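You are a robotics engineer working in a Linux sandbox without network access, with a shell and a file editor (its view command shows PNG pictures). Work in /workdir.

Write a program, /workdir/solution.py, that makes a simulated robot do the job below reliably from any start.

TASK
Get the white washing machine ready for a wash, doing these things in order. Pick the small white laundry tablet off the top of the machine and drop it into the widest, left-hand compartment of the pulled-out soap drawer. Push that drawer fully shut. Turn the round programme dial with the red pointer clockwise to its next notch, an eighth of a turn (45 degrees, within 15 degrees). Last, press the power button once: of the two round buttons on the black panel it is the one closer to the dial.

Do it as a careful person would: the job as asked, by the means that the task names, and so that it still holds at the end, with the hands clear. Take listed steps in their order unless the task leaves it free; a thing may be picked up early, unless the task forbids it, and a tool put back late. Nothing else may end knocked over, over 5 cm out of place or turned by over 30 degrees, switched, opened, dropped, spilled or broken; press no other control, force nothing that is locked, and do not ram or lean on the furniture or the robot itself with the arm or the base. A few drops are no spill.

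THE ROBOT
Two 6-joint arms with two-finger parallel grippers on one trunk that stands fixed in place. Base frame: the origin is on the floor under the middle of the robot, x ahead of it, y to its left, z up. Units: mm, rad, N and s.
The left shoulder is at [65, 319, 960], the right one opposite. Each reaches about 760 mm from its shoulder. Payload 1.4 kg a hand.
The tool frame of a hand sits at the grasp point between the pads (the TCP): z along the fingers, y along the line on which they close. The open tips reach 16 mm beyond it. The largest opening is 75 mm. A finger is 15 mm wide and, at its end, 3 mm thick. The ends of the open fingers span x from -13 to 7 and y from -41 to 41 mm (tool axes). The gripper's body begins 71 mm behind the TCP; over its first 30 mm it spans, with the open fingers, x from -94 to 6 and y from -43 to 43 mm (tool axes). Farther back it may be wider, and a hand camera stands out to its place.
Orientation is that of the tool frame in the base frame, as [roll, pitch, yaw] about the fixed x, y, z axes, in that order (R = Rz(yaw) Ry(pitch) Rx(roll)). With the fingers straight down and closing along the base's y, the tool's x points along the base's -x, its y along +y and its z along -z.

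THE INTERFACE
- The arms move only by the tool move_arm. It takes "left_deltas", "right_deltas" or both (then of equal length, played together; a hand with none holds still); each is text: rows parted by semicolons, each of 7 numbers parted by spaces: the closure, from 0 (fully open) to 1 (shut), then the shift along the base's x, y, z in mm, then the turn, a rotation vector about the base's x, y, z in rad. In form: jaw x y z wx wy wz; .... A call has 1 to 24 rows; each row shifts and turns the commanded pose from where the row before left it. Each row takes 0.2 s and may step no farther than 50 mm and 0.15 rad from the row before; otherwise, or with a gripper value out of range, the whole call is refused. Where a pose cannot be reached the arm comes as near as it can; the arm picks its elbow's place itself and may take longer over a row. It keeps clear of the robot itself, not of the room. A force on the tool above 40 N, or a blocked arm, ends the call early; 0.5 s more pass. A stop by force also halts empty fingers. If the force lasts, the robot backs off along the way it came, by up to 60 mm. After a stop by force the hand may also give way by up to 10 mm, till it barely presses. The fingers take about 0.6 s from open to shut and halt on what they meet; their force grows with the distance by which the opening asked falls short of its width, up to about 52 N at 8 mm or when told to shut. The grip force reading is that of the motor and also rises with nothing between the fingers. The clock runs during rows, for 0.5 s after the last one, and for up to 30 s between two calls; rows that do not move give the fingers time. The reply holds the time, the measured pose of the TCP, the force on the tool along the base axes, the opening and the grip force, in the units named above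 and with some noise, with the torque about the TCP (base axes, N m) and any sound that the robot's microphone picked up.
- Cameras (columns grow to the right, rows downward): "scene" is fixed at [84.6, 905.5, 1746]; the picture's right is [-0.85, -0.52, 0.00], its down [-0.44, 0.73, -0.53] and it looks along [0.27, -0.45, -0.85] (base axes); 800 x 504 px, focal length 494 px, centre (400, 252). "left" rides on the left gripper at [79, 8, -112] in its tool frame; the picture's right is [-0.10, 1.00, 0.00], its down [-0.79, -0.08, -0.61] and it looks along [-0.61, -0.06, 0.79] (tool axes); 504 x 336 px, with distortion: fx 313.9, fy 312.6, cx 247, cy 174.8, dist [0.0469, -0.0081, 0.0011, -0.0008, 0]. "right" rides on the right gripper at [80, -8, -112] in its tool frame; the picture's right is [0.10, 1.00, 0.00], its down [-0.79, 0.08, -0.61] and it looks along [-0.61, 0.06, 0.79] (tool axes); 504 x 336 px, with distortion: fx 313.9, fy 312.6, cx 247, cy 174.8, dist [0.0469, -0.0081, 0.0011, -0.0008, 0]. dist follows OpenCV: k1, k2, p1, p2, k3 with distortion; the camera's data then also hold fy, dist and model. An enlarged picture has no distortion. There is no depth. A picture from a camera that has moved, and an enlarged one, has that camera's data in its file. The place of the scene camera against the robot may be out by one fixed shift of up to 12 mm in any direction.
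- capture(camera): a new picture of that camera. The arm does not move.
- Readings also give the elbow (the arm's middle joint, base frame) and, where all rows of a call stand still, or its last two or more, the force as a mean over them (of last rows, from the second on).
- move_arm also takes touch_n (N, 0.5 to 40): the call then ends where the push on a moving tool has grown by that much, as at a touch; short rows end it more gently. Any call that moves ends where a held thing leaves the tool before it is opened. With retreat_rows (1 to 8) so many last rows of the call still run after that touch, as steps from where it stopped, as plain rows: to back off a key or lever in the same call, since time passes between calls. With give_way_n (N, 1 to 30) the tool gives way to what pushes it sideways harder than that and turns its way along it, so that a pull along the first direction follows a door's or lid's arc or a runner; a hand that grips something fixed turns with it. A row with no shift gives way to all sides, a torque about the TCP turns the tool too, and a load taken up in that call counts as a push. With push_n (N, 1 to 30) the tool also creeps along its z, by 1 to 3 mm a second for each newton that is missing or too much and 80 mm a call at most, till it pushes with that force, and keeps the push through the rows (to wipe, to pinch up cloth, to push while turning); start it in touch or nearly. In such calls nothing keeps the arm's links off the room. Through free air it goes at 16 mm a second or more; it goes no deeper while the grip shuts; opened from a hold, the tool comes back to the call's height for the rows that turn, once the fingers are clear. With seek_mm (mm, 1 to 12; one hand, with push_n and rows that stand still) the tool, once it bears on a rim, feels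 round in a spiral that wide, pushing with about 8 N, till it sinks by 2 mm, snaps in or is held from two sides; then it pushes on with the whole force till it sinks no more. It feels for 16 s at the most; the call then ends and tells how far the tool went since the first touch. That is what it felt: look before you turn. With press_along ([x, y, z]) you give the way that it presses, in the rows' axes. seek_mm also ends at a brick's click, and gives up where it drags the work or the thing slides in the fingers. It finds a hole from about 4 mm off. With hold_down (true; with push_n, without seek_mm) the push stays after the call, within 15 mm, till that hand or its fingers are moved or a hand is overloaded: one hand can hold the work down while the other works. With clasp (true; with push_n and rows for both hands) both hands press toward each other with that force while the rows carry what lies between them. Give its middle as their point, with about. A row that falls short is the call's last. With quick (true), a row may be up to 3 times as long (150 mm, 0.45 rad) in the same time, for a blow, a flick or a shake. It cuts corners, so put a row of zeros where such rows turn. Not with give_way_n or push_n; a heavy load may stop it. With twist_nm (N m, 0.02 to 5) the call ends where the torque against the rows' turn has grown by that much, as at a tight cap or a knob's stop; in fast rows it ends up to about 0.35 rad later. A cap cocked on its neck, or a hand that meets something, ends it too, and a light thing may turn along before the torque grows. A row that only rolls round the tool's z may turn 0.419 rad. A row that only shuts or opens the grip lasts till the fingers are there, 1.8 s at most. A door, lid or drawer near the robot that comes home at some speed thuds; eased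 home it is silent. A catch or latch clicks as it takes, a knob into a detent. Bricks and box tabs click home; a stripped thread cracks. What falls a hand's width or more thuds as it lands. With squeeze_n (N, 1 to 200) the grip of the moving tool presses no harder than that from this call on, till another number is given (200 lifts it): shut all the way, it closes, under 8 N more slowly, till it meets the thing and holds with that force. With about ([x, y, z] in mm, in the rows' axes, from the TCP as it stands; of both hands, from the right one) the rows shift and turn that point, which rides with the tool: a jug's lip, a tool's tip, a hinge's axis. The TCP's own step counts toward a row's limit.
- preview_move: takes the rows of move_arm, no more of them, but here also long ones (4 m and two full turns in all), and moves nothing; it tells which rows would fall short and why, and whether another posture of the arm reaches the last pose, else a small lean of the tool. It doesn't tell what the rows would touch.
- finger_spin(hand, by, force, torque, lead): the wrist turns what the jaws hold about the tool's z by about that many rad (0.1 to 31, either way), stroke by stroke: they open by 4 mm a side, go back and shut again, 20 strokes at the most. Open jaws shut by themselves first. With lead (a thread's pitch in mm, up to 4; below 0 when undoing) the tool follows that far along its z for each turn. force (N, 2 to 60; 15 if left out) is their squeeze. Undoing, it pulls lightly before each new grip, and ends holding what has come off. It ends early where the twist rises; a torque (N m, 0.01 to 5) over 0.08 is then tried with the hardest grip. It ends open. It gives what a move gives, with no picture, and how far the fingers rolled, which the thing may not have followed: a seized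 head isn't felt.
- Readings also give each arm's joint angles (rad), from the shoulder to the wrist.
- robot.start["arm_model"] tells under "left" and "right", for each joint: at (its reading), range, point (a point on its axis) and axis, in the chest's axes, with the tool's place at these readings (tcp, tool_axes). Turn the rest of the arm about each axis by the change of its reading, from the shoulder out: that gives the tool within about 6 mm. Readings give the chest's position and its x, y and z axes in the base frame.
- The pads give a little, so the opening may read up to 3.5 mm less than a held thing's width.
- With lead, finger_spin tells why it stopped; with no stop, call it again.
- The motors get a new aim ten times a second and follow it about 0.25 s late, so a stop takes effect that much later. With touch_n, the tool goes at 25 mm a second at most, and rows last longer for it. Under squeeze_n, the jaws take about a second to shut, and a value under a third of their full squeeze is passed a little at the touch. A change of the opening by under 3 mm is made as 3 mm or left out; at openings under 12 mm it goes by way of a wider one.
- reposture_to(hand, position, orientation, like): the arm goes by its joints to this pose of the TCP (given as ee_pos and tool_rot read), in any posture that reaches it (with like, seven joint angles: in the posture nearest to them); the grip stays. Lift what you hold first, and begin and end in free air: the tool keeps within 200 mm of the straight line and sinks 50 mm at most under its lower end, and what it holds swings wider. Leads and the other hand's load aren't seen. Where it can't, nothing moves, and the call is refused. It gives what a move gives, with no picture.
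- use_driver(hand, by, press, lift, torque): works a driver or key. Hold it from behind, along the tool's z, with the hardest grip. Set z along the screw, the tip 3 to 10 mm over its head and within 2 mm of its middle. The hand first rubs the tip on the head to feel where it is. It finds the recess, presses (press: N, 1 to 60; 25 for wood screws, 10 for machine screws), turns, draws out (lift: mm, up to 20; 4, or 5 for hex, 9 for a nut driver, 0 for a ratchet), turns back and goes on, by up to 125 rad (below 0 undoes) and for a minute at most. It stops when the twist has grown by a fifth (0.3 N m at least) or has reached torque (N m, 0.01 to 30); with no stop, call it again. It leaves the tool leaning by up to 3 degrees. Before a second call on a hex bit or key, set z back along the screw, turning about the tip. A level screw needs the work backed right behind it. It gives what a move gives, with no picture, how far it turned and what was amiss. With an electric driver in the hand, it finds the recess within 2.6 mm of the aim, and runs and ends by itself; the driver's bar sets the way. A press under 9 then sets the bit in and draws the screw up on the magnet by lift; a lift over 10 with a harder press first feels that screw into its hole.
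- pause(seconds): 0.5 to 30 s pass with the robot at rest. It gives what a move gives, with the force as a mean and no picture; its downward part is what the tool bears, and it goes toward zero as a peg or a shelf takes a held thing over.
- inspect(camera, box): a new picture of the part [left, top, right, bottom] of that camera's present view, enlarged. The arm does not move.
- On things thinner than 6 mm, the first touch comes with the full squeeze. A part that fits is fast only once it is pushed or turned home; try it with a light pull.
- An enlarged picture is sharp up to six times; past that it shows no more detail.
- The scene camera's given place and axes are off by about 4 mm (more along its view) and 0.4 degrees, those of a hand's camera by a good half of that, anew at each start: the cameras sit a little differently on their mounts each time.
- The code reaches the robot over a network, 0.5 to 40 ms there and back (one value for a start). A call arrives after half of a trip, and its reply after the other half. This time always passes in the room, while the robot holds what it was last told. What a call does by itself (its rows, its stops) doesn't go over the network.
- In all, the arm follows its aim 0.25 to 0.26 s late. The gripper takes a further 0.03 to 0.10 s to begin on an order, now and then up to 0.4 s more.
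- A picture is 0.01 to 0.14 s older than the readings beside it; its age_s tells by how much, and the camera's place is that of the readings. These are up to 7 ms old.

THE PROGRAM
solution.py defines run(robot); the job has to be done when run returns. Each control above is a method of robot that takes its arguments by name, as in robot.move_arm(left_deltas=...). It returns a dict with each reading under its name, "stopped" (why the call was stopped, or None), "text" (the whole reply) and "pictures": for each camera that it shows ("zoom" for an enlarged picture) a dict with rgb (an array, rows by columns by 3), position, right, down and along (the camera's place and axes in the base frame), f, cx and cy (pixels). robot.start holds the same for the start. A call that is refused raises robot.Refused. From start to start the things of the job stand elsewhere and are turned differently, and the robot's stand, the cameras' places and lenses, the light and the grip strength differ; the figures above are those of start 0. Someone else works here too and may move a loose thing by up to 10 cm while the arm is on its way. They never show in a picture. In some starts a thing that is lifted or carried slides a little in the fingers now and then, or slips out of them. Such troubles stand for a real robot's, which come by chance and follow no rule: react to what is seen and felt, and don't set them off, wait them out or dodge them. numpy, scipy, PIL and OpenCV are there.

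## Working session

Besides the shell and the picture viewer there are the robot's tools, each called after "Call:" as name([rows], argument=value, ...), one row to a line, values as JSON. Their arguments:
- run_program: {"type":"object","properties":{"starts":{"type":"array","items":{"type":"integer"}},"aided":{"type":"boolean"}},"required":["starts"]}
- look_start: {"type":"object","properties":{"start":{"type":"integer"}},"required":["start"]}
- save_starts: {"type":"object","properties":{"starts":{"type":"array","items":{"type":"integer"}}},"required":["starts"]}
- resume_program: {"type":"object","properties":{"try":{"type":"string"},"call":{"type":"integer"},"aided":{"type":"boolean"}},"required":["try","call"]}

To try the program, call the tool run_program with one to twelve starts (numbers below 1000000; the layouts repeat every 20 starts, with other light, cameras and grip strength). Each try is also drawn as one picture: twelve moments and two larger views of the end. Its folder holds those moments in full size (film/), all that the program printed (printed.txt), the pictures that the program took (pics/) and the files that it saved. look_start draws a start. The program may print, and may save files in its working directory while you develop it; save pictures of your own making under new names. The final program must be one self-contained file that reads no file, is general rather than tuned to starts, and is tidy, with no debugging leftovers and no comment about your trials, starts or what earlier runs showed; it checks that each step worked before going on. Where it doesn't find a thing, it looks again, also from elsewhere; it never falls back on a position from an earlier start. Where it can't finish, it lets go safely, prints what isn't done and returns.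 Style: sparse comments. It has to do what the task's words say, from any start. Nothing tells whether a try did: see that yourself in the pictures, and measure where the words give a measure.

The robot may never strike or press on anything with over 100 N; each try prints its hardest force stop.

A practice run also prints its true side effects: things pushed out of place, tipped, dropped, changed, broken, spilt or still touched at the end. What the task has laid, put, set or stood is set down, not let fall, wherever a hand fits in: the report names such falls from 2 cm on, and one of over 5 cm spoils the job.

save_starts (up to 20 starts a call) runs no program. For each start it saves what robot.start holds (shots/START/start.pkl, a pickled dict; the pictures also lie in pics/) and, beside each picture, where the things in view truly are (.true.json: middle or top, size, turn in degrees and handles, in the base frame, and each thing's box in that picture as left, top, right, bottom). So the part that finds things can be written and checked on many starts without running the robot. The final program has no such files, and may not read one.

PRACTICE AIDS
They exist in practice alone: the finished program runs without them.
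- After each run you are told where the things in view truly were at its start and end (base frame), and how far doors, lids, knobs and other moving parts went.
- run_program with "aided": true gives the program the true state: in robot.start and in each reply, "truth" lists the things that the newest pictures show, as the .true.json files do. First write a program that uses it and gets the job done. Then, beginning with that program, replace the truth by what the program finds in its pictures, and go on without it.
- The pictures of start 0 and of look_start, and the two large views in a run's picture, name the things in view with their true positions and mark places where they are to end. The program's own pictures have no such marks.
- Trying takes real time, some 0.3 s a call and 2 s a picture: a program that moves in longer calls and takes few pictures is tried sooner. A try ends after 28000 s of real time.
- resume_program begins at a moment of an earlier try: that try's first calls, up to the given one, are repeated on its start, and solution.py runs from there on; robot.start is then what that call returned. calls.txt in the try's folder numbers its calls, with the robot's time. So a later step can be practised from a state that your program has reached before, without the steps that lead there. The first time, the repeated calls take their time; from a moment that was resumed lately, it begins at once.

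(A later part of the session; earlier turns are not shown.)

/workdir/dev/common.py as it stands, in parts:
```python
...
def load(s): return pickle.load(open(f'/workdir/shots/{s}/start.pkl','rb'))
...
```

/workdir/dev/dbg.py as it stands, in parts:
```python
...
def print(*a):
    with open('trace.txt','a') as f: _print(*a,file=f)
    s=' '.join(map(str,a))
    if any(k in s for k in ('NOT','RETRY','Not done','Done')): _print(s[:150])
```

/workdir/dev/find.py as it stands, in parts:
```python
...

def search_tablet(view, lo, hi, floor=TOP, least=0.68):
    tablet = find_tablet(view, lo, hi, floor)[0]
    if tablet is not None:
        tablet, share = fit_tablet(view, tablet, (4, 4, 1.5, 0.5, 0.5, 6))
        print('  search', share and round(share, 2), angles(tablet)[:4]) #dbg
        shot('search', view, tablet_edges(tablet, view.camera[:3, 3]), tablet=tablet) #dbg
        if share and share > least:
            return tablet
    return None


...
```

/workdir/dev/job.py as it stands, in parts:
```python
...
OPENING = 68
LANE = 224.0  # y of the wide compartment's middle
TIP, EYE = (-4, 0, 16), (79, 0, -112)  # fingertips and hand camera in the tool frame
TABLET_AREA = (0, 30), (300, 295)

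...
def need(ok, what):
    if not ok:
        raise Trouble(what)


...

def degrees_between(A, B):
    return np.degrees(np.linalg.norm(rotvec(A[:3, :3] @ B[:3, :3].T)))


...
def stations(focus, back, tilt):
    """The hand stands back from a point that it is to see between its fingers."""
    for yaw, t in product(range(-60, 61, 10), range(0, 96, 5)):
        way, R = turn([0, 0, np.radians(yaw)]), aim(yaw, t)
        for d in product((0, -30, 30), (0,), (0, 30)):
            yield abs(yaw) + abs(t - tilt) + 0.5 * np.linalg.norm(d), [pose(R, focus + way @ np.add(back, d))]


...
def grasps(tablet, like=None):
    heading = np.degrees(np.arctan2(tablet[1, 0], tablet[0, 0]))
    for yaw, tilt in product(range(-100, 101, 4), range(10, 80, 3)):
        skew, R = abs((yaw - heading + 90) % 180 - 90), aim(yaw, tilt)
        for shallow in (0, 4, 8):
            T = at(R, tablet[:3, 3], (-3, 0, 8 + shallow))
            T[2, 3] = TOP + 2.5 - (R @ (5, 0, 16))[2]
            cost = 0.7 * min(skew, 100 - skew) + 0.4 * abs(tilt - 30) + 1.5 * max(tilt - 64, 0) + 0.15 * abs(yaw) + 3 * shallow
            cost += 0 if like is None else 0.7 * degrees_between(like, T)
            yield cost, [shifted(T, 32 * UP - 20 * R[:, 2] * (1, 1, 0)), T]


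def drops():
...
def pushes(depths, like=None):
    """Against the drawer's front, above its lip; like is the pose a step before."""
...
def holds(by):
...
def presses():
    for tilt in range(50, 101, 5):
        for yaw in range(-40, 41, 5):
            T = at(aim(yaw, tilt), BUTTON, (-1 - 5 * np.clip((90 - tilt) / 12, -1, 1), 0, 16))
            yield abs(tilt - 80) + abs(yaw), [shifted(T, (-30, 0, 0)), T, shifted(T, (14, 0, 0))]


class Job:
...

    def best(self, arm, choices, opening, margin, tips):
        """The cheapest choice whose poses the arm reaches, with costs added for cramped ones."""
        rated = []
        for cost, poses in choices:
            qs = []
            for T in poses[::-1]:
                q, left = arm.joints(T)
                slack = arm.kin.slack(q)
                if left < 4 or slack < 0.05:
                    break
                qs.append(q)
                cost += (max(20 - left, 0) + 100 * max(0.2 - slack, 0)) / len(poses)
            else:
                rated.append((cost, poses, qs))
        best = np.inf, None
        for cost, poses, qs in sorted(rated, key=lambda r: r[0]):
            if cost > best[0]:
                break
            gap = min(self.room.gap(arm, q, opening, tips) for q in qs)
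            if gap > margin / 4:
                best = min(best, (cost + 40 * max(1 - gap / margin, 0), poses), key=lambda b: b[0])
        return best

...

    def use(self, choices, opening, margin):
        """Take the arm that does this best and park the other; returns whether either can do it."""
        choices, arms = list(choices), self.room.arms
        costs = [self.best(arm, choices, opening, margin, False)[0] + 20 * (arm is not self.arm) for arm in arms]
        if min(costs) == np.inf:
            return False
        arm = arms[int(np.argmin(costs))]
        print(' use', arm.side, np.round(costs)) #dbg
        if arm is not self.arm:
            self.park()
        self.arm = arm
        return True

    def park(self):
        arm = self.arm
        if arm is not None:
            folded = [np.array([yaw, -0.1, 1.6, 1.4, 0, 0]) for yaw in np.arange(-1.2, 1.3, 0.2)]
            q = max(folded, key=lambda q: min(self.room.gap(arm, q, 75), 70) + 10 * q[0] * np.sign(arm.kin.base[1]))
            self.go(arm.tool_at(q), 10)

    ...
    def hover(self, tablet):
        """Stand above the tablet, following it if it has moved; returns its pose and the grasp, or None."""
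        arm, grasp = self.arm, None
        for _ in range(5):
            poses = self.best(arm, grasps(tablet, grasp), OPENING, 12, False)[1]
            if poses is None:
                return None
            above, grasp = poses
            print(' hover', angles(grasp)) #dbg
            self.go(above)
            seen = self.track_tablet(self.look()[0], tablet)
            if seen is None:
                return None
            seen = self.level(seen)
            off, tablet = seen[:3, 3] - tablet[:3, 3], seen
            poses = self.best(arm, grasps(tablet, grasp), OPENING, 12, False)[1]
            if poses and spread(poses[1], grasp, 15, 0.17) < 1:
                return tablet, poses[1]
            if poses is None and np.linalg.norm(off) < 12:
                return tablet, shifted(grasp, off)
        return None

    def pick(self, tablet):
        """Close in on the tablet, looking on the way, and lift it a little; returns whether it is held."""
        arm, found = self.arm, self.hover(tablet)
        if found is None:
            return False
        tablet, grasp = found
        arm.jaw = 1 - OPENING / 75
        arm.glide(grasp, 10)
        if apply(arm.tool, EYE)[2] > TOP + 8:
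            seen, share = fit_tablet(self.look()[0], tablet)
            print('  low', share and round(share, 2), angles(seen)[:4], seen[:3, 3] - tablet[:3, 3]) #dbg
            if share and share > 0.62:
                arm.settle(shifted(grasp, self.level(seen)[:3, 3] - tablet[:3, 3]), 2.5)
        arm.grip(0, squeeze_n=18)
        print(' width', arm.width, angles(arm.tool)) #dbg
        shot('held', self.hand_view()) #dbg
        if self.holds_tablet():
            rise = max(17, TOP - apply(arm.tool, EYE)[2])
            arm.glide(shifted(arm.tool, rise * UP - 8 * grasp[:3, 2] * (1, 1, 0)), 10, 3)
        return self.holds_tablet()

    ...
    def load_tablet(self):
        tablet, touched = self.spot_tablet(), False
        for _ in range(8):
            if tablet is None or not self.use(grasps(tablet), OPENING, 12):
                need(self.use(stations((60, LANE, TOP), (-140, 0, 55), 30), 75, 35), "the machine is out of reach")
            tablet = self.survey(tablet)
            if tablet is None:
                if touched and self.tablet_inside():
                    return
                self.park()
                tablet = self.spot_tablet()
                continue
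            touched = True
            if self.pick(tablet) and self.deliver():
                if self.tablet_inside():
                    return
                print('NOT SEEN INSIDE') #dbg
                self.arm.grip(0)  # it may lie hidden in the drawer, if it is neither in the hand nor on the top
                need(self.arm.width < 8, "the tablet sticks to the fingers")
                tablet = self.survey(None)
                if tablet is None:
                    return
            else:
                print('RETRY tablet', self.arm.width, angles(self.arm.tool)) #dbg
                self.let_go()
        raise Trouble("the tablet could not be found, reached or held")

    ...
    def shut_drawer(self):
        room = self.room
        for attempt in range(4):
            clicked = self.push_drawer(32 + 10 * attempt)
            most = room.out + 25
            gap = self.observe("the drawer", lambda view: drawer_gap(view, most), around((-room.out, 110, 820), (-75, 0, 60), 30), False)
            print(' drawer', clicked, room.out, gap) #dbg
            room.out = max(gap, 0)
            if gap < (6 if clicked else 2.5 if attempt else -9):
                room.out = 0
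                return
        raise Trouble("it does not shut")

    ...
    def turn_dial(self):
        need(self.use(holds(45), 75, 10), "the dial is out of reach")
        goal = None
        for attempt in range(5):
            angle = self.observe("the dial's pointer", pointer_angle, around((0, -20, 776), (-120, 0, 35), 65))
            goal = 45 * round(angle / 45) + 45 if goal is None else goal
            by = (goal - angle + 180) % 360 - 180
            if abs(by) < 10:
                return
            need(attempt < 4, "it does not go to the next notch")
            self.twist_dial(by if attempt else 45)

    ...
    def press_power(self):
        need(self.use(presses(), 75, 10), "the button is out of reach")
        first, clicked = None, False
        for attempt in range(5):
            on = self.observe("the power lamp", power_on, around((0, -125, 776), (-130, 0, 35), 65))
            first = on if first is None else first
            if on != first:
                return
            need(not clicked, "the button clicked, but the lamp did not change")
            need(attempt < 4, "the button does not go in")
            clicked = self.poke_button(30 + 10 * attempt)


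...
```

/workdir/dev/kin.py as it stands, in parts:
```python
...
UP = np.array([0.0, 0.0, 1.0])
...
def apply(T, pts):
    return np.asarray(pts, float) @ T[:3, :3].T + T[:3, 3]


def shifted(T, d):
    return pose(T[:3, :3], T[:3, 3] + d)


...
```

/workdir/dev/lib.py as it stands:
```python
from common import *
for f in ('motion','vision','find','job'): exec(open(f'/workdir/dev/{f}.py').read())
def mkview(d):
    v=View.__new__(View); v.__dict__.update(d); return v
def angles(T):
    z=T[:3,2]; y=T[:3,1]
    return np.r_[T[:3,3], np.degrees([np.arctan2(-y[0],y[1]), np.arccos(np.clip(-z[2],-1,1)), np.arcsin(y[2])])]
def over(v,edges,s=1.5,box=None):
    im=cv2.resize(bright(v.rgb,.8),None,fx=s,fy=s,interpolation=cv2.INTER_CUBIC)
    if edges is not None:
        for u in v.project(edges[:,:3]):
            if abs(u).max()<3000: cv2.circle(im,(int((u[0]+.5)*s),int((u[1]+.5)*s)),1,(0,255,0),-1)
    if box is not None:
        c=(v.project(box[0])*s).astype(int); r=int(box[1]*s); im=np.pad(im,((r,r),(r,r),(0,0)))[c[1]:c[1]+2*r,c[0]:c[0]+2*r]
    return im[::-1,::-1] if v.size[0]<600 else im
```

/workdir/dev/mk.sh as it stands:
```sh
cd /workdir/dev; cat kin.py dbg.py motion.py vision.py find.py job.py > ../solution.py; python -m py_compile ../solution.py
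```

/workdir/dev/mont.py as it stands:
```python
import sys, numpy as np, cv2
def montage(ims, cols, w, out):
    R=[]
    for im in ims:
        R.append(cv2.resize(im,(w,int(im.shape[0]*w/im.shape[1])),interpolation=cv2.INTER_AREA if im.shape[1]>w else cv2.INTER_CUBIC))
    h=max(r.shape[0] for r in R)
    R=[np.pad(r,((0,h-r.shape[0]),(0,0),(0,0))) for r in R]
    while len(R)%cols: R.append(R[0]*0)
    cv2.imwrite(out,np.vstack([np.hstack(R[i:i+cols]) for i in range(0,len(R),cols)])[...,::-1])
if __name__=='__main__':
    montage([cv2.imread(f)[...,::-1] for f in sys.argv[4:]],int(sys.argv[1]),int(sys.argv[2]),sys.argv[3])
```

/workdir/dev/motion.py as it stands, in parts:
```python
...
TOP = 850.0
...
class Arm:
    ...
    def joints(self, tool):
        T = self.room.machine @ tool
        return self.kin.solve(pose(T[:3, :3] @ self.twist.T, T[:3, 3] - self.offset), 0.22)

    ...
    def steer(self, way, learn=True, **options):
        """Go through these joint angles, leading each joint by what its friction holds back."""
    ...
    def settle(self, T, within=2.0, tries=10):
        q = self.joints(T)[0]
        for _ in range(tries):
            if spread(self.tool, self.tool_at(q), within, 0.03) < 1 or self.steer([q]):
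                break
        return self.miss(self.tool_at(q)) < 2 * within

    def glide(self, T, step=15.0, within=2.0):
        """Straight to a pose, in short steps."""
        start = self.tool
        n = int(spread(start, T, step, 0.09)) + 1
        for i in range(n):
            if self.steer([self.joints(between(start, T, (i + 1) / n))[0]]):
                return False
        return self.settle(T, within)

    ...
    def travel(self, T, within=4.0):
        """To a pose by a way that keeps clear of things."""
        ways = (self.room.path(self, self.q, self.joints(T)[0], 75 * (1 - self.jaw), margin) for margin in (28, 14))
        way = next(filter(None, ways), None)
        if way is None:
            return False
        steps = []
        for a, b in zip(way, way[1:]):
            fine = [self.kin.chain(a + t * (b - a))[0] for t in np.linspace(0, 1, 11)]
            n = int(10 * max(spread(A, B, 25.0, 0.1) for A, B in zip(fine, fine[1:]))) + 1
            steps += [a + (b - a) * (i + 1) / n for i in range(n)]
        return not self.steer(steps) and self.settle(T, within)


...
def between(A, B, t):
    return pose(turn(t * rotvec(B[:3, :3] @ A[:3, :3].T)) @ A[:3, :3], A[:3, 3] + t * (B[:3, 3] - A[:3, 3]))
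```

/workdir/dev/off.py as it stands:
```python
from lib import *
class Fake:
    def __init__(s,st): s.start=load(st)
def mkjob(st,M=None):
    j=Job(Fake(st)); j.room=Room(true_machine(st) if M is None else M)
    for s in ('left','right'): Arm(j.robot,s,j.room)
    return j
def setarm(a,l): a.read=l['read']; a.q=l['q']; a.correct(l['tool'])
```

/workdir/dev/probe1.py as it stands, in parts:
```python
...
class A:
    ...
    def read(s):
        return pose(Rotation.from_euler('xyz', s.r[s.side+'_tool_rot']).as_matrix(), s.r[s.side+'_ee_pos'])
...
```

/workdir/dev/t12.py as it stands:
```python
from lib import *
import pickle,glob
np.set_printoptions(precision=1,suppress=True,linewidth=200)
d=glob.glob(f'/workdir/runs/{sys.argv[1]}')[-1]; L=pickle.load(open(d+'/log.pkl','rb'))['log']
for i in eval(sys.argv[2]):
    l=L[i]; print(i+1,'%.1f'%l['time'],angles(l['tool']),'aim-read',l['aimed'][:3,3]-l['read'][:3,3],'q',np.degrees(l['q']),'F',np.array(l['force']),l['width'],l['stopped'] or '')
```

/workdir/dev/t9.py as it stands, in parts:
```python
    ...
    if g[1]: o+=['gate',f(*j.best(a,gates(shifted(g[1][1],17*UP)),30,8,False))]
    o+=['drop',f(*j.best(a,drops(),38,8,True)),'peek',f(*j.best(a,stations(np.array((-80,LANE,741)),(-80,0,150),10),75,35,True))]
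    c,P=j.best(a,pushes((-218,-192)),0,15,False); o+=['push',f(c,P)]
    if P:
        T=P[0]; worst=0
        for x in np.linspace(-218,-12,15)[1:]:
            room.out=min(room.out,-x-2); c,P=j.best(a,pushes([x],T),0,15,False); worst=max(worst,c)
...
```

Call:
run_program(starts=[20,27,36,35], aided=true)

```text
start 20: the program ran to its end; ended at 200 s after 141 calls; force stops 0; side effects: none; picture: runs/020_start20/film.png
truly, at the start (base frame, mm): laundry tablet middle [296.0, 851.0, 858.0], turned 60.0 degrees; washing machine soap drawer inside top [214.0, 687.0, 741.0], turned -45.0 degrees; washing machine soap drawer middle [229.0, 640.0, 770.0], slid to 190.0 (shut 0.0, open 200.0); washing machine program dial middle [426.0, 582.0, 776.0], turned to 0.0 degrees (shut 0.0, open 315.0); washing machine power button middle [541.0, 478.0, 760.0], slid to -0.0 (shut 0.0, open 2.0)
truly, at the end (base frame, mm): laundry tablet middle [392.0, 867.0, 749.0], turned 47.0 degrees; washing machine soap drawer middle [363.0, 774.0, 770.0], slid to 0.0 (shut 0.0, open 200.0); washing machine program dial middle [426.0, 582.0, 776.0], turned to 45.5 degrees (shut 0.0, open 315.0); washing machine power button middle [541.0, 478.0, 760.0], slid to -0.0 (shut 0.0, open 2.0)
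truly, parts that move: washing machine soap drawer slides from 0 (shut) to 200 (open) mm: 190 at the start, -0 to 190 on the way, 0 at the end; washing machine program dial turns from 0 (shut) to 315 (open) degrees: 0 at the start, 0 to 45.5 on the way, 45.5 at the end; washing machine power button slides from 0 (shut) to 2 (open) mm: -0 at the start, -0 to 1.1 on the way, -0 at the end; washer water lever turns from 0 (shut) to 90 (open) degrees: 0 at the start, 0 to 0 on the way, 0 at the end; washing machine door turns from 0 (shut) to 130 (open) degrees: 0 at the start, 0 to 0 on the way, 0 at the end; washing machine start button slides from 0 (shut) to 2 (open) mm: -0 at the start, -0 to -0 on the way, -0 at the end
  look 10 0.6 24 by [-1.8 -0.4 -0.6] [-0.3  0.3  0. ] at [ 21.  197.2 902.3  44.1  31.    0.2] NOT FOUND
  look 13 0.58 21 by [0.  0.9 0.3] [ 0.1  0.2 -0.5] at [ 72.1 273.8 900.   15.6  33.6   0.3] NOT FOUND
  look 15 0.66 22 by [-0.   1.   0.2] [ 0.2  0.5 -0.5] at [ 82.6 279.7 870.   15.6  33.9   0.5] NOT FOUND
RETRY tablet 36.0 [ 41.2 238.3 893.5  15.5  35.   -0. ]
RETRY tablet 0.0 [-32.5 225.  882.1   2.7  30.5  -0. ]
Done: tablet in the drawer, drawer shut, dial turned one notch, power button pressed.

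start 27: the program ran to its end; ended at 218 s after 150 calls; force stops 0; side effects: none; picture: runs/020_start27/film.png
truly, at the start (base frame, mm): laundry tablet middle [778.0, 429.0, 858.0], turned -77.0 degrees; washing machine soap drawer inside top [587.0, 384.0, 741.0], turned -90.0 degrees; washing machine soap drawer middle [564.0, 341.0, 770.0], slid to 190.0 (shut 0.0, open 200.0); washing machine program dial middle [663.0, 160.0, 776.0], turned to 0.0 degrees (shut 0.0, open 315.0); washing machine power button middle [671.0, 5.0, 760.0], slid to -0.0 (shut 0.0, open 2.0); washing machine start button middle [671.0, -100.0, 760.0], slid to -0.0 (shut 0.0, open 2.0); electric kettle middle [737.0, -440.0, 931.0], turned -170.0 degrees
truly, at the end (base frame, mm): washing machine soap drawer inside top [777.0, 385.0, 741.0], turned -90.0 degrees; washing machine soap drawer middle [754.0, 341.0, 770.0], slid to 0.0 (shut 0.0, open 200.0); washing machine program dial middle [663.0, 160.0, 776.0], turned to 44.6 degrees (shut 0.0, open 315.0); washing machine power button middle [671.0, 5.0, 760.0], slid to -0.0 (shut 0.0, open 2.0); washing machine start button middle [671.0, -100.0, 760.0], slid to -0.0 (shut 0.0, open 2.0); electric kettle middle [737.0, -440.0, 931.0], turned -170.0 degrees
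truly, parts that move: washing machine soap drawer slides from 0 (shut) to 200 (open) mm: 190 at the start, -0 to 190 on the way, 0 at the end; washing machine program dial turns from 0 (shut) to 315 (open) degrees: 0 at the start, 0 to 44.6 on the way, 44.6 at the end; washing machine power button slides from 0 (shut) to 2 (open) mm: -0 at the start, -0 to 1.6 on the way, -0 at the end; washing machine start button slides from 0 (shut) to 2 (open) mm: -0 at the start, -0 to -0 on the way, -0 at the end; washer water lever turns from 0 (shut) to 90 (open) degrees: 0 at the start, 0 to 0 on the way, 0 at the end; washing machine door turns from 0 (shut) to 130 (open) degrees: 0 at the start, 0 to 0 on the way, 0 at the end
RETRY tablet 74.9 [ 31.3 184.9 897.7  35.7  58.6  -1.3]
  look 20 0.59 25 by [ 0.  -0.4 -0.1] [-0.3 -0.2 -0.1] at [ 73.8 264.3 894.4  12.1  63.5  -0.5] NOT FOUND
RETRY tablet 45.2 [ 43.6 235.2 895.4  15.5  69.    0.1]
RETRY tablet 0.0 [-31.  223.5 886.6   1.4  36.3   0.2]
Done: tablet in the drawer, drawer shut, dial turned one notch, power button pressed.

start 36: the program ran to its end; ended at 240 s after 179 calls; force stops 0; side effects: none; picture: runs/020_start36/film.png
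truly, at the start (base frame, mm): laundry tablet middle [775.0, -252.0, 858.0], turned -122.0 degrees; washing machine soap drawer middle [640.0, -87.0, 770.0], slid to 190.0 (shut 0.0, open 200.0); washing machine program dial middle [582.0, -285.0, 776.0], turned to 0.0 degrees (shut 0.0, open 315.0); fridge freezer door middle [357.0, 524.0, 1238.0], turned to 0.0 degrees (shut 0.0, open 112.0); washing machine start button middle [404.0, -474.0, 760.0], slid to -0.0 (shut 0.0, open 2.0); round wooden board middle [640.0, -483.0, 858.0], turned -105.0 degrees
truly, at the end (base frame, mm): laundry tablet middle [850.0, -232.0, 749.0], turned -105.0 degrees; washing machine soap drawer middle [774.0, -222.0, 770.0], slid to 0.0 (shut 0.0, open 200.0); washing machine program dial middle [582.0, -285.0, 776.0], turned to 45.0 degrees (shut 0.0, open 315.0); washing machine power button middle [478.0, -400.0, 760.0], slid to -0.0 (shut 0.0, open 2.0); washing machine start button middle [404.0, -474.0, 760.0], slid to -0.0 (shut 0.0, open 2.0); fridge freezer door middle [357.0, 524.0, 1238.0], turned to 0.0 degrees (shut 0.0, open 112.0); kettle lid middle [230.0, -776.0, 1046.0], turned to -0.0 degrees (shut 0.0, open 82.0); kettle switch middle [156.0, -724.0, 837.0], turned to -0.0 degrees (shut 0.0, open 14.0); electric kettle middle [210.0, -761.0, 931.0], turned 145.0 degrees; round wooden board middle [640.0, -483.0, 858.0], turned -105.0 degrees
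truly, parts that move: washing machine soap drawer slides from 0 (shut) to 200 (open) mm: 190 at the start, -0 to 190 on the way, 0 at the end; washing machine program dial turns from 0 (shut) to 315 (open) degrees: 0 at the start, 0 to 45 on the way, 45 at the end; fridge freezer door turns from 0 (shut) to 112 (open) degrees: 0 at the start, 0 to 0 on the way, 0 at the end; washing machine start button slides from 0 (shut) to 2 (open) mm: -0 at the start, -0 to -0 on the way, -0 at the end; washing machine door turns from 0 (shut) to 130 (open) degrees: 0 at the start, 0 to 0 on the way, 0 at the end; washing machine power button slides from 0 (shut) to 2 (open) mm: -0 at the start, -0 to 1.3 on the way, -0 at the end; kettle lid turns from 0 (shut) to 82 (open) degrees: -0 at the start, -0 to -0 on the way, -0 at the end; kettle switch turns from 0 (shut) to 14 (open) degrees: -0 at the start, -0 to -0 on the way, -0 at the end
RETRY tablet 45.6 [ 46.4 201.4 899.   31.6  68.3  -0.1]
RETRY tablet 75.0 [-73.4 180.5 906.5  21.1  60.2  -1.2]
RETRY tablet 0.0 [-59.5 225.5 883.2  32.8  59.4   0.6]
RETRY tablet 74.4 [-82.3 172.3 925.1  30.6  49.3   0.5]
Done: tablet in the drawer, drawer shut, dial turned one notch, power button pressed.

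start 35: the program ran to its end; ended at 230 s after 157 calls; force stops 1, the hardest at 40 N; side effects: none; picture: runs/020_start35/film.png
truly, at the start (base frame, mm): laundry tablet middle [752.0, 285.0, 858.0], turned -77.0 degrees; washing machine soap drawer middle [614.0, 241.0, 770.0], slid to 190.0 (shut 0.0, open 200.0); washing machine program dial middle [713.0, 60.0, 776.0], turned to 0.0 degrees (shut 0.0, open 315.0); washing machine power button middle [721.0, -95.0, 760.0], slid to -0.0 (shut 0.0, open 2.0); washing machine start button middle [721.0, -200.0, 760.0], slid to -0.0 (shut 0.0, open 2.0); kettle switch middle [722.0, -551.0, 837.0], turned to -0.0 degrees (shut 0.0, open 14.0)
truly, at the end (base frame, mm): washing machine soap drawer inside top [827.0, 285.0, 741.0], turned -90.0 degrees; washing machine soap drawer middle [804.0, 241.0, 770.0], slid to 0.0 (shut 0.0, open 200.0); washing machine program dial middle [713.0, 60.0, 776.0], turned to 44.8 degrees (shut 0.0, open 315.0); washing machine power button middle [721.0, -95.0, 760.0], slid to -0.0 (shut 0.0, open 2.0)
truly, parts that move: washing machine soap drawer slides from 0 (shut) to 200 (open) mm: 190 at the start, 0 to 190 on the way, 0 at the end; washing machine program dial turns from 0 (shut) to 315 (open) degrees: 0 at the start, 0 to 44.8 on the way, 44.8 at the end; washing machine power button slides from 0 (shut) to 2 (open) mm: -0 at the start, -0 to 1.4 on the way, -0 at the end; washing machine start button slides from 0 (shut) to 2 (open) mm: -0 at the start, -0 to -0 on the way, -0 at the end; kettle switch turns from 0 (shut) to 14 (open) degrees: -0 at the start, -0 to -0 on the way, -0 at the end; washing machine door turns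 from 0 (shut) to 130 (open) degrees: 0 at the start, 0 to 0 on the way, 0 at the end
RETRY tablet 0.0 [ 70.  165.2 861.2 -19.7  73.    0.1]
RETRY tablet 45.2 [ 20.7 222.4 891.1  15.7  59.6   0.2]
RETRY tablet 0.0 [-45.  224.  886.2   2.5  42.5   0.4]
Done: tablet in the drawer, drawer shut, dial turned one notch, power button pressed.
```

```bash
cd /workdir/runs; for s in 36 35; do echo "--- $s"; sed -n '4,/== turn/p' 020_start$s/trace.txt | sed -E 's/ by \[.*\] at / /' | cut -c1-90; done;  for s in 20 27; do sed -n '/== shut/,/== turn/p' 020_start$s/trace.txt | cut -c1-130; done
```

```text
--- 36
  search 0.77 [101.9 160.7 850.  104.6]
 use right [75. 70.]
  look 1 0.85 83 [-53.3 148.4 898.9  29.5  42.8  -0.5] 
  track 0.27 [109.8 240.7 849.9 133.2]
  search 0.59 [295.3 277.7 850.  110.8]
  look 4 0.81 102 [-85.1 131.  913.   20.1  40.1  -0.6] 
  track 0.26 [105.3 248.3 849.8 133.3]
  search 0.77 [ 99.  159.6 849.8 105.5]
 hover [ 40.9 220.6 864.   48.   64.    0. ]
  look 7 0.63 37 [ 25.2 206.5 888.7  47.9  62.2   0.5] 
  track 0.6 [ 55.1 223.4 846.9 134.5]
  search 0.86 [106.8 162.1 849.9 100.1]
 hover [ 99.  158.6 864.   24.   64.    0. ]
  look 10 0.81 36 [ 82.4 152.  899.5  24.   65.3  -0.1] 
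  track 0.96 [105.1 161.  848.2 100.5]
 width 33.5 [ 96.7 156.9 864.9  23.7  63.8  -0.1]
 plan 74 [-95. 224. 820.  25.  60.   0.]
 plan 30 [ 25.  224.  882.7  35.   70.    0. ]
INJECT slip [ 45.4 202.6 884.7  31.7  68.2  -0.1]
RETRY tablet 45.6 [ 46.4 201.4 899.   31.6  68.3  -0.1]
 use right [inf 60.]
  look 13 0.77 67 [-73.4 180.5 906.5  21.1  60.2  -1.2] 
  track 0.52 [ 47.4 242.7 854.2 134. ]
  search 0.72 [175.  238.5 850.3  79.9]
RETRY tablet 75.0 [-73.4 180.5 906.5  21.1  60.2  -1.2]
 use right [inf 48.]
  look 16 0.84 85 [-61.3 158.  903.3  19.9  50.3   0.4] 
  track 0.25 [173.5 237.4 848.7  79.9]
  search 0.86 [ 51.3 205.5 849.5 116.4]
 hover [ 44.8 200.1 864.6  40.   61.    0. ]
  look 19 0.72 41 [ 29.5 188.7 896.5  39.9  60.3   0.3] 
  track 0.7 [ 57.1 206.6 849.  116.7]
 width 33.5 [ 52.1 201.1 876.9  40.   61.8   0.2]
 plan 74 [-95. 224. 812.  30.  55.   0.]
 plan 21 [ 25.  224.  893.2  40.   70.    0. ]
INJECT slip [-59.2 225.8 885.6  33.   59.6   0.4]
   call 59 says ['heard: thud'] None
RETRY tablet 0.0 [-59.5 225.5 883.2  32.8  59.4   0.6]
 use right [inf 40.]
  look 22 0.85 87 [-70.4 160.5 904.6  20.5  50.8  -0.5] 
  track 0.08 [ 51.7 205.  849.6 116.3]
  look 24 0.83 103 [-90.  135.7 912.2   9.4  49.9  -0.8] 
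  track 0.06 [ 51.9 203.5 849.4 116.3]
  look 26 0.82 61 [-82.3 172.3 925.1  30.6  49.3   0.5] 
  track 0.12 [ 52.  205.5 849.8 116.4]
  search 0.7 [287.3 292.2 849.9  20.3]
RETRY tablet 74.4 [-82.3 172.3 925.1  30.6  49.3   0.5]
 use right [inf 45.]
  look 29 0.82 81 [-33.4 111.9 906.9  29.1  39.9   0.7] 
  track 0.41 [288.  291.4 850.2  20.1]
  look 31 0.82 99 [-71.1 120.9 914.9  19.6  40.4  -0.8] 
  track 0.44 [285.6 296.9 850.2  20.5]
  look 33 0.81 70 [-51.2 145.5 924.   28.7  45.1  -0.7] 
  track 0.38 [285.2 295.9 849.7  20.6]
  look 35 0.77 125 [-94.8  63.6 935.8  20.7  29.8   0.7] 
  track 0.38 [286.  294.1 849.8  20.4]
  search 0.4 [  4.2 241.6 850.   90.5]
  look 38 0.76 102 [-163.4  176.   899.5  -30.7   29.4   29.3] 
  search 0.89 [-51.7 225.4 740.9 121.6]
== shut the drawer
  look 40 0.76 44 [-237.8  187.7  793.1   12.    73.9   -1. ] 
 push from [-241.2  182.1  795.3   10.    75.     0. ]
 push to [-34.4 183.6 795.3   5.   75.    0. ] [-0.4 -0.4 -3.8] [-2.6  1.1  0.5] None
   call 114 says ['heard: click'] None
  press 46 True None [20.9  0.3 -3.8] [-9.5  0.2  3.4]
  look 41 0.78 96 [-80.6  94.  882.    8.8  34.2   0.5] 
 drawer True 0 -1.0
== turn the dial
--- 35
  search 0.81 [ 27.3 225.9 850.1 103.2]
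 use left [77. inf]
  look 1 0.79 147 [-80.9 147.  903.6  -3.7  34.9   3.3] 
  track 0.22 [ 75.8 145.3 849.5 131.9]
  look 3 0.79 181 [-96.7 101.9 910.8  -0.1  34.8   0.2] 
  track 0.11 [ 77.4 145.9 850.1 131.9]
  search 0.94 [ 25.8 225.3 849.8 105. ]
 hover [ 68.  158.7 862.  -24.   73.    0. ]
  look 6 0.91 66 [ 49.7 166.  891.1 -24.1  73.2  -0.8] 
  track 0.71 [ 80.7 171.9 847.1 133.4]
 hover [ 72.7 174.8 862.  -20.   73.    0. ]
  look 8 0.79 58 [ 54.7 180.1 890.5 -20.3  73.    0.4] 
  track 0.7 [ 78.3 164.3 848.4 133.6]
 width 0.0 [ 70.  165.2 861.2 -19.7  73.    0.1]
RETRY tablet 0.0 [ 70.  165.2 861.2 -19.7  73.    0.1]
 use left [58. inf]
  look 11 0.75 137 [-82.  158.3 910.6   0.2  34.5   0.1] 
  track 0.21 [ 74.3 153.  849.4 133.6]
  search 0.55 [282.5 157.7 850.   98.1]
  look 14 0.77 172 [-92.8 106.7 917.1  -0.3  35.5  -0. ] 
  track 0.12 [ 75.4 153.6 849.6 133.7]
  search 0.94 [ 26.  224.  849.9 104.6]
 hover [ 17.9 221.7 865.2  16.   58.    0. ]
  look 17 0.76 46 [  2.6 217.1 896.5  15.9  57.9  -0.1] 
  track 0.97 [ 28.8 225.1 848.1 104.5]
 width 33.3 [ 22.2 222.7 866.6  16.2  58.2   0. ]
 plan 29 [-75. 224. 804.  -0.  35.   0.]
 plan 7 [ 25.  224.  880.9  15.   60.    0. ]
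INJECT slip [ 19.8 224.  876.5  15.7  58.8   0.4]
RETRY tablet 45.2 [ 20.7 222.4 891.1  15.7  59.6   0.2]
 use left [22. inf]
  look 20 0.82 105 [-81.4 226.5 907.8   0.3  34.9   0.1] 
  track 0.92 [ 26.  224.8 849.1 104.4]
 hover [ 17.8 223.1 865.2  12.   58.    0. ]
  look 22 0.76 48 [  3.5 219.6 897.7  11.5  57.9  -0. ] 
  track 0.97 [ 27.7 224.5 849.2 104.6]
 width 33.3 [ 20.3 222.4 866.4  11.8  58.3  -0.3]
 plan 29 [-75. 224. 804.  -0.  35.   0.]
 plan 6 [ 25.  224.  883.2  10.   60.    0. ]
INJECT slip [-46.7 223.5 878.9   2.9  41.8   0.5]
   call 54 says ['heard: thud'] None
RETRY tablet 0.0 [-45.  224.  886.2   2.5  42.5   0.4]
 use left [22. inf]
  look 25 0.83 105 [-77.6 220.7 904.2  -0.3  35.4   0.2] 
  track 0.26 [ 32.4 220.7 851.7 104.5]
  search 0.45 [  4.8  50.2 850.    9. ]
  look 28 0.82 143 [-93.  181.4 916.2  -0.1  35.4  -0.2] 
  track 0.25 [ 20.2 223.6 847.5 104.4]
  search 0.52 [286.7 145.6 849.7  50.6]
  look 31 0.86 114 [-96.  260.6 920.8   0.2  29.5  -0.1] 
  track 0.28 [ 15.6 221.6 846.9 104.3]
  search 0.54 [289.2 164.5 850.  109.4]
  look 34 0.8 184 [-113.4  121.5  932.6   -0.2   35.4    0.3] 
  track 0.1 [ 26.6 223.  849.  104.4]
  search 0.64 [298.1 129.5 850.2  59.6]
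  look 37 0.87 136 [-178.5  253.9  902.7  -75.1   29.9   29.9] 
  search 0.94 [-53.7 219.  740.9  91.4]
== shut the drawer
  look 39 0.8 89 [-245.   190.3  797.1   -0.1   70.3    0.4] 
 push from [-241.4  185.   796.7   -0.    70.     0. ]
 push to [-34.5 185.  795.3  -0.   75.    0. ] [-1.2 -0.1 -2.1] [-9.7  0.1  2.5] None
   call 91 says ['heard: click', 'stopped in row 1 (left hand): the force on the tool pass
  press 20 True stopped in row 1 (left hand): the force on the tool passed its limit at 40
  look 40 0.79 123 [-77.  111.3 880.2   0.2  35.3  -0.4] 
 drawer True 0 2.0
== turn the dial
== shut the drawer
  look 37 0.85 80 by [ 5.9 -1.7 -1.7] [-0.7  0.5  0.6] at [-237.7  218.1  797.9    1.    54.3   -1.2] 
 push from [-240.4  220.   800.9   -0.    55.     0. ]
 push to [-34.4 220.  796.7  -0.   70.    0. ] [-1.6  1.4  0.4] [-5.2 -1.7  2. ] None
   call 77 says ['heard: click'] None
  press 28 True None [20.9  2.3  0.3] [-14.2  -3.5   6. ]
  look 38 0.8 112 by [-5.4  4.1 -0.3] [1.8 0.6 0.1] at [-79.  113.5 881.1   0.4  29.8   1.9] 
 drawer True 0 1.0
== turn the dial
== shut the drawer
  look 43 0.72 85 by [2.1 0.5 1.2] [-0.9  0.3 -0.2] at [-239.4  184.9  799.3   -0.3   64.8   -0.9] 
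 push from [-241.2  185.   798.1   -0.    65.     0. ]
 push to [-34.5 185.  795.3  -0.   75.    0. ] [-1.3  0.8 -0.1] [-7.9  0.7  3.5] None
   call 83 says ['heard: click'] None
  press 22 True None [17.1  0.4 -0.4] [-18.2   0.7   8. ]
  look 44 0.78 113 by [-2.7  0.6  0.8] [ 0.1 -0.3 -0.3] at [-76.7 112.  881.9  -0.3  30.3   0.1] 
 drawer True 0 3.0
== turn the dial
```

```bash
cd /workdir/dev; python - <<'E'
import glob,cv2
from mont import montage
fs=['020_start36/look03','020_start36/look15','020_start36/look20','020_start36/look21','020_start35/look02','020_start35/look07','020_start35/look09','020_start35/look13']
montage([cv2.imread('/workdir/runs/'+f+'.jpg')[...,::-1][:504] for f in fs],4,400,'/tmp/a.png')
E
python t12.py 020_start36 'range(38,52)' | cut -c1-150
```

```text
39 70.5 [ 31.6 188.4 897.9  39.8  61.2  -0. ] aim-read [ 2.6 -1.  -7.7] q [ 13.1  63.3  32.2  22.9 -15.5   9.1] F [-14.   -3.2   0.6] 75.0 
40 72.9 [ 31.2 190.7 884.4  40.2  59.9   0.2] aim-read [ 3.  -3.2 -2.8] q [ 13.1  65.2  31.1  22.4 -15.2   8.9] F [-9.8 -2.2 -0.5] 69.1 
41 73.7 [ 38.7 193.6 886.2  39.8  60.7   0.4] aim-read [ 1.  -2.9 -7.5] q [ 12.7  67.3  27.3  23.3 -15.2   8.9] F [-13.4  -2.6  -0.6] 69.1 
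42 74.4 [ 41.3 196.4 877.5  39.9  60.6   0.3] aim-read [ 1.2 -2.8 -6.8] q [ 12.6  69.6  24.6  23.8 -15.1   8.8] F [-16.2  -2.9   0. ] 69.1 
43 75.2 [ 45.3 197.8 869.8  39.9  60.7  -0. ] aim-read [ 2.4 -3.3 -5.6] q [ 12.4  71.7  22.3  23.9 -15.1   8.4] F [-4.4 -0.5  0.7] 69.1 
44 75.9 [ 49.9 201.8 866.7  40.2  61.3   0. ] aim-read [ 1.6 -4.2 -8.2] q [ 12.2  74.4  18.1  24.6 -14.6   7.9] F [-14.3  -3.3   1.2] 69.1 
45 76.7 [ 51.2 203.5 867.2  40.1  61.5   0.1] aim-read [ -0.8  -4.1 -10. ] q [ 12.2  75.7  15.5  25.8 -14.8   8. ] F [-2.   0.2  0.6] 69.1 
46 77.4 [ 51.  201.1 866.1  40.1  61.2   0. ] aim-read [ 1.1 -2.6  8.5] q [ 12.1  74.7  17.6  25.  -14.7   8. ] F [16.5  3.8 -1. ] 69.1 
47 81.9 [ 52.1 201.1 876.9  40.   61.8   0.2] aim-read [ 0.3 -1.9 -2.3] q [ 12.   73.9  17.2  25.6 -14.7   8. ] F [-7.  -1.  -1.1] 33.5 
48 82.7 [ 48.7 196.9 877.7  39.8  60.5  -0.3] aim-read [ 2.5 -0.2 16.7] q [ 12.2  72.5  18.8  26.7 -15.1   8. ] F [13.5  2.4 -1.3] 33.5 
49 83.5 [ 46.1 195.5 893.2  40.2  61.4   0.3] aim-read [ 2.7  0.3 14.9] q [ 12.1  69.   22.8  25.2 -14.5   8.2] F [15.6  2.9 -1.3] 33.5 
50 84.9 [ 39.8 204.4 893.6  40.2  64.3   0.1] aim-read [ 1.7  1.4 14.5] q [ 13.3  68.   27.1  19.2 -16.1   7.7] F [18.5  3.8 -2. ] 33.5 
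51 85.7 [ 31.8 214.4 888.2  40.1  66.7  -0. ] aim-read [ 1.6  1.  17.6] q [ 14.7  68.3  29.7  13.8 -17.7   7.4] F [ 8.9  2.1 -2.1] 33.5 
52 86.4 [ 25.6 224.3 893.6  40.2  70.    0.1] aim-read [ 0.5  1.2 16.1] q [ 15.8  68.2  31.4   8.9 -19.1   6.8] F [11.6  3.4 -1.2] 33.5 
```

View /tmp/a.png

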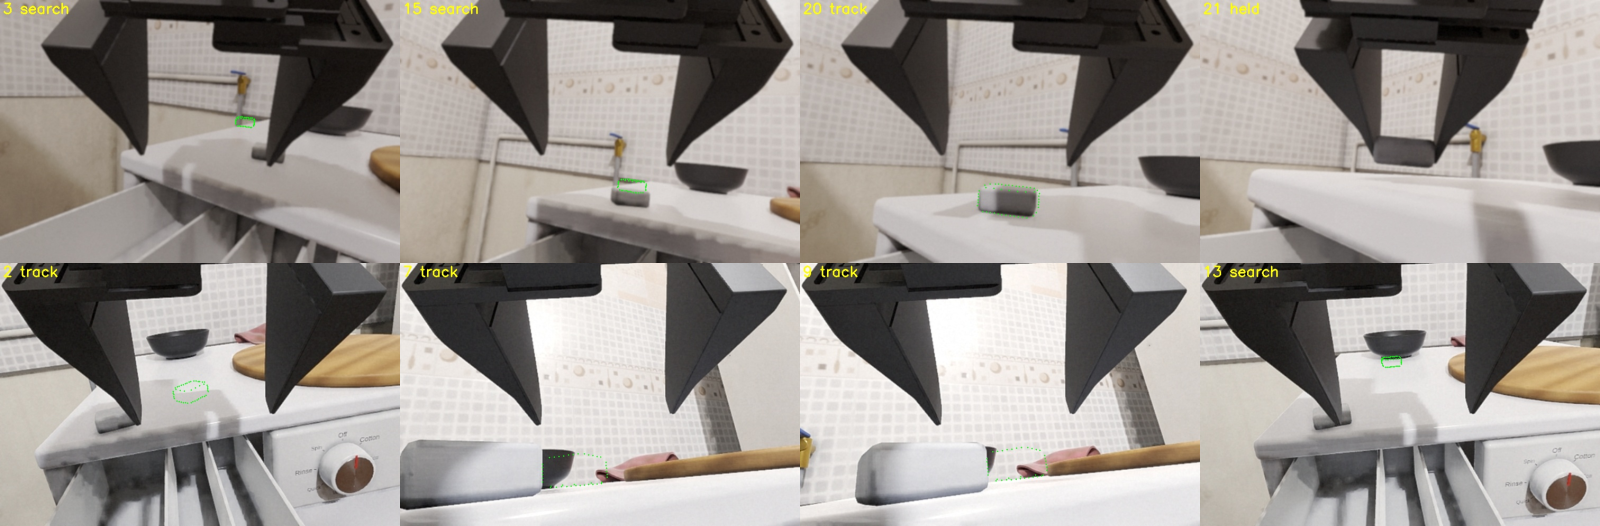

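```bash
cd /workdir/dev; cat > t13.py <<'E'
from lib import *
import pickle,glob
np.set_printoptions(precision=1,suppress=True,linewidth=200)
D=[]
for d in sorted(sum((glob.glob('/workdir/runs/'+g) for g in sys.argv[1:]),[])):
    L=pickle.load(open(d+'/log.pkl','rb'))['log']
    for a,b in zip(L,L[1:]):
        if a['side']==b['side'] and np.allclose(a['aimed'],b['aimed']) and abs(a['width']-b['width'])>5:
            D.append(np.r_[b['read'][:3,3]-a['read'][:3,3],np.degrees(b['q']-a['q']),a['width'],b['width']])
D=np.array(D); n=np.linalg.norm(D[:,:3],axis=1)
print(len(D),np.percentile(n,[50,75,90,95,99,100]))
print(D[np.argsort(-n)[:16]])
E
python t13.py '01[6-9]_*' '020_*'
```

```text
169 [ 1.3  2.3  3.4  4.   8.7 11.9]
[[ -1.  -11.8  -0.9  -0.9  -0.   -0.2   1.1  -0.5   0.3  67.8  24. ]
 [  0.8  -0.7  10.8  -0.1  -0.8  -0.4   0.6  -0.    0.   69.1  33.5]
 [  0.6  -0.2   7.6   0.   -0.5  -0.5   0.6  -0.3   0.1  45.2   0. ]
 [  1.3   0.    5.9  -0.   -0.3  -0.5   0.3  -0.    0.1  45.6   0. ]
 [  0.7  -4.8  -0.3  -0.1   0.   -0.3   0.5  -1.2   0.4  50.1  75. ]
 [  0.1   2.1  -4.1   0.1   0.5  -0.3   0.3   0.2   0.2  74.9   0. ]
 [  0.9  -0.7   4.1   0.   -0.4   0.2  -0.2  -0.1  -0.   75.1   0.6]
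 [  0.7  -4.   -0.4  -0.1   0.2  -0.4   0.1  -0.7  -0.4  74.6  50.2]
 [  0.9   0.   -3.9   0.1   0.6  -0.6   0.5  -0.2   0.4  50.5  74.9]
 [  3.6   0.    1.6  -0.    0.6  -1.3   0.1  -0.   -0.   68.   23.8]
 [  2.7   2.8   0.5  -0.1   0.3  -0.4  -0.6  -0.1  -0.3  69.1  24. ]
 [ -3.7  -0.5  -0.8  -0.1   0.1   0.8  -1.    0.1   0.   50.4  74.4]
 [  2.1   2.9   0.8   0.1   0.1  -0.2  -0.5   0.2   0.3  24.1  34.3]
 [  0.    2.2  -2.9   0.2   0.1  -0.    0.6   0.1   0.   74.7  50.3]
 [  2.6   0.2   2.4  -0.1  -0.4  -0.2   0.2   0.2  -0.1  75.    0. ]
 [ -0.6   0.8  -3.4   0.1   0.4  -0.1   0.1  -0.1   0.6  75.   49.8]]
```

```bash
cd /workdir/dev; python - <<'E'
p='motion.py'; s=open(p).read()
s=s.replace("or self.steer([q]):","or self.steer([q], rest=3):")
s=s.replace('''            if self.steer([self.joints(between(start, T, (i + 1) / n))[0]]):''','''            if self.steer([self.joints(between(start, T, (i + 1) / n))[0]], rest=3 * (i + 1 == n)):''')
s=s.replace("return not self.steer(steps) and","return not self.steer(steps, rest=3) and")
open(p,'w').write(s)

p='job.py'; s=open(p).read()
s=s.replace("TABLET_AREA = (0, 30), (300, 295)","TABLET_AREA = (0, 30), (265, 295)")
s=s.replace('''            yield cost, [shifted(T, 32 * UP - 20 * R[:, 2] * (1, 1, 0)), T]
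''','''            yield cost, [raised(T, max(32, TOP + 42 - apply(T, EYE)[2])), T]
''')
s=s.replace('''def degrees_between(''','''def raised(T, by):
    """Up, and somewhat back from where the fingers head."""
    return shifted(T, by * (UP - 0.6 * T[:3, 2] * (1, 1, 0)))


def degrees_between(''')
s=s.replace('''            rise = max(17, TOP - apply(arm.tool, EYE)[2])
            arm.glide(shifted(arm.tool, rise * UP - 8 * grasp[:3, 2] * (1, 1, 0)), 10, 3)
''','''            arm.glide(raised(arm.tool, max(17, TOP - apply(arm.tool, EYE)[2])), 10, 3)
''')
a=s.index("    def use(self"); b=s.index("    def park(")
s=s[:a]+'''    def use(self, *moves):
        """Take the arm that does these moves best and park the other; returns whether either can do them."""
        moves, arms = [(list(choices), *rest) for choices, *rest in moves], self.room.arms
        costs = [sum(self.best(arm, *move)[0] for move in moves) + 20 * (arm is not self.arm) for arm in arms]
        if min(costs) == np.inf:
            return False
        arm = arms[int(np.argmin(costs))]
        print(' use', arm.side, np.round(costs)) #dbg
        if arm is not self.arm:
            self.park()
        self.arm = arm
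        return True

'''+s[b:]
s=s.replace("def best(self, arm, choices, opening, margin, tips):","def best(self, arm, choices, opening, margin, tips=False):").replace("OPENING, 12, False)","OPENING, 12)")
s=s.replace("self.use(holds(45), 75, 10)","self.use((holds(45), 75, 10))").replace("self.use(presses(), 75, 10)","self.use((presses(), 75, 10))")
s=s.replace("not self.use(grasps(tablet), OPENING, 12):","not self.use((grasps(tablet), OPENING, 12), (drops(), 40, 8, True)):")
s=s.replace('''need(self.use(stations((60, LANE, TOP), (-140, 0, 55), 30), 75, 35), "the machine is out of reach")''','''need(self.use((drops(), 40, 8, True)), "the drawer is out of reach")''')
s=s.replace('''        room = self.room
        for attempt in range(4):
''','''        room = self.room
        self.use((pushes([-room.out - 35]), 0, 15), (pushes([-2]), 0, 15))
        for attempt in range(4):
''')
open(p,'w').write(s)
p='find.py'; s=open(p).read()
s=s.replace("least=0.68","least=0.72")
open(p,'w').write(s)
E
grep -n "def shut_drawer" -A16 job.py
```

```text
406:    def shut_drawer(self):
407-        room = self.room
408-        self.use((pushes([-room.out - 35]), 0, 15), (pushes([-2]), 0, 15))
409-        for attempt in range(4):
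410-            clicked = self.push_drawer(32 + 10 * attempt)
411-            most = room.out + 25
412-            gap = self.observe("the drawer", lambda view: drawer_gap(view, most), around((-room.out, 110, 820), (-75, 0, 60), 30), False)
413-            print(' drawer', clicked, room.out, gap) #dbg
414-            room.out = max(gap, 0)
415-            if gap < (6 if clicked else 2.5 if attempt else -9):
416-                room.out = 0
417-                return
418-        raise Trouble("it does not shut")
419-
420-    def twist_dial(self, by):
421-        arm = self.arm
422-        before, hold, _ = self.plan(holds(by), 75, 10)
```

```bash
cd /workdir/dev; sed -i '/self.use((pushes(\[-room.out - 35\])/d' job.py; sed -i 's/stations(np.array((-80,LANE,741)),(-80,0,150),10)/peeks(-80)/; s/pushes((-218,-192))/pushes((-225,-192))/; s/np.linspace(-218,-12,15)/np.linspace(-225,-18,15)/' t9.py; (python t9.py 'range(0,20)' 1 > /tmp/t9a.txt & python t9.py 'range(0,20)' 2 > /tmp/t9b.txt; wait); grep -h none /tmp/t9a.txt /tmp/t9b.txt; echo; sed -E 's/ (peek|push|gap|gate).{0,16}\)//g' /tmp/t9a.txt | cut -c1-140
```

```text
 2 r (28,155) grasp  5( 4,40,868) gate 22( 5,60,885) drop 33(-0,45,788) peek 30(-45,20,915) push  0(-0,75, 0) y185 w0  0(-0,75, 0) gap  0(-0,30,880) dial r 15(-0,80,-15) btn l  --none--  
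 4 r (157,168) grasp 78(32,52,866) gate 12(30,50,883) drop 40(-0,55,804) peek 32(-30,20,915) push  0(-0,75, 0) y185 w0  0(-0,75, 0) gap  0(-0,30,880) dial r  9(-0,80,15) btn l  --none--  
 2 r (28,155) grasp  8( 4,46,867) gate 22( 5,65,884) drop 38(-0,55,804) peek 30(-45,20,915) push  0(-0,75, 0) y185 w0  0(-0,75, 0) gap  0(-0,30,880) dial r 12(-0,80, 0) btn l  --none--  
 4 r (157,168) grasp 61(28,52,866) gate 11(25,50,883) drop 35(-0,45,788) peek 32(-30,20,915) push  0(-0,75, 0) y185 w0  0(-0,75, 0) gap  0(-0,30,880) dial r 13(-0,80, 0) btn l  --none--  

 0 l (88,282) grasp  4(16,31,869) drop 17(-0,25,796) y255 w12  7(-0,75,795) dial l 31(-0,76,60) btn l 11(-0,75, 0)
 1 l (23,270) grasp 31(-24,64,864) drop 25(-0,30,796) y185 w2  0(-0,75, 0) dial l  0(-0,86,30) btn r  0(-0,80, 0)
 2 r (28,155) grasp  5( 4,40,868) drop 33(-0,45,788) y185 w0  0(-0,75, 0) dial r 15(-0,80,-15) btn l  --none--  
 3 l (110,246) grasp  9(-8,31,869) drop 17(-0,25,796) y255 w23  7(-0,75,795) dial l 23(-0,73,45) btn l  0(-0,80, 0)
 4 r (157,168) grasp 78(32,52,866) drop 40(-0,55,804) y185 w0  0(-0,75, 0) dial r  9(-0,80,15) btn l  --none--  
 5 l (30,160) grasp 14(-12,58,865) drop 25(-0,30,796) y185 w2  0(-0,75, 0) dial l  0(-0,86,30) btn r  0(-0,80, 0)
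 6 l (125,232) grasp 25(-0,58,865) drop 17(-0,25,796) y185 w6  0(-0,75, 0) dial l  7(-0,81,30) btn l  0(-0,80, 0)
 7 l (105,269) grasp 24(12,64,864) drop 18(-0,25,796) y185 w6  0(-0,75, 0) dial l  4(-0,86,30) btn l  0(-0,80, 0)
 8 l (18,242) grasp 19(-20,49,867) drop 20(-0,30,796) y185 w4  0(-0,75, 0) dial l  0(-0,86,30) btn l  0(-0,80, 0)
 9 l (128,230) grasp 23( 8,55,866) drop 17(-0,25,796) y185 w6  0(-0,75, 0) dial l 10(-0,77,30) btn l  0(-0,80, 0)
10 l (68,172) grasp 16(-32,55,866) drop 17(-0,25,796) y185 w6  0(-0,75, 0) dial l  8(-0,81,30) btn l  0(-0,80, 0)
11 l (122,183) grasp 12(60,31,869) drop 17(-0,25,796) y255 w25  9(-0,70,797) dial l 26(-0,78,60) btn l  4(-0,80, 0)
12 l (43,234) grasp 20( 4,58,865) drop 25(-0,30,796) y185 w2  0(-0,75, 0) dial l  0(-0,86,30) btn r  0(-0,80, 0)
13 l (49,268) grasp 25(16,64,864) drop 25(-0,30,796) y185 w2  0(-0,75, 0) dial l  0(-0,86,30) btn r  0(-0,80, 0)
14 l (131,193) grasp  9(48,31,869) drop 17(-0,25,796) y255 w15  7(-0,75,795) dial l 36(-0,76,60) btn l  7(-0,75, 0)
15 l (29,225) grasp 21(12,58,865) drop 24(-0,30,796) y185 w2  0(-0,75, 0) dial l  0(-0,86,30) btn r  0(-0,80, 0)
16 r (103,160) grasp 46(24,64,864) drop 73(25,60,820) y185 w2  2( 5,75, 0) dial r  3(-0,85,15) btn r 16(-0,75, 0)
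17 l (27,220) grasp 19(16,61,865) drop 28(-0,40,788) y185 w1  0(-0,75, 0) dial l  0(-0,86,30) btn r  0(-0,80, 0)
18 l (43,231) grasp 14(-0,64,864) drop 26(-0,30,796) y185 w2  0(-0,75, 0) dial l  0(-0,86,30) btn r  0(-0,80, 0)
19 l (65,194) grasp 54(-4,67,863) drop 27(-0,35,788) y185 w2  0(-0,75, 0) dial l  0(-0,86,30) btn r  0(-0,80, 0)
```

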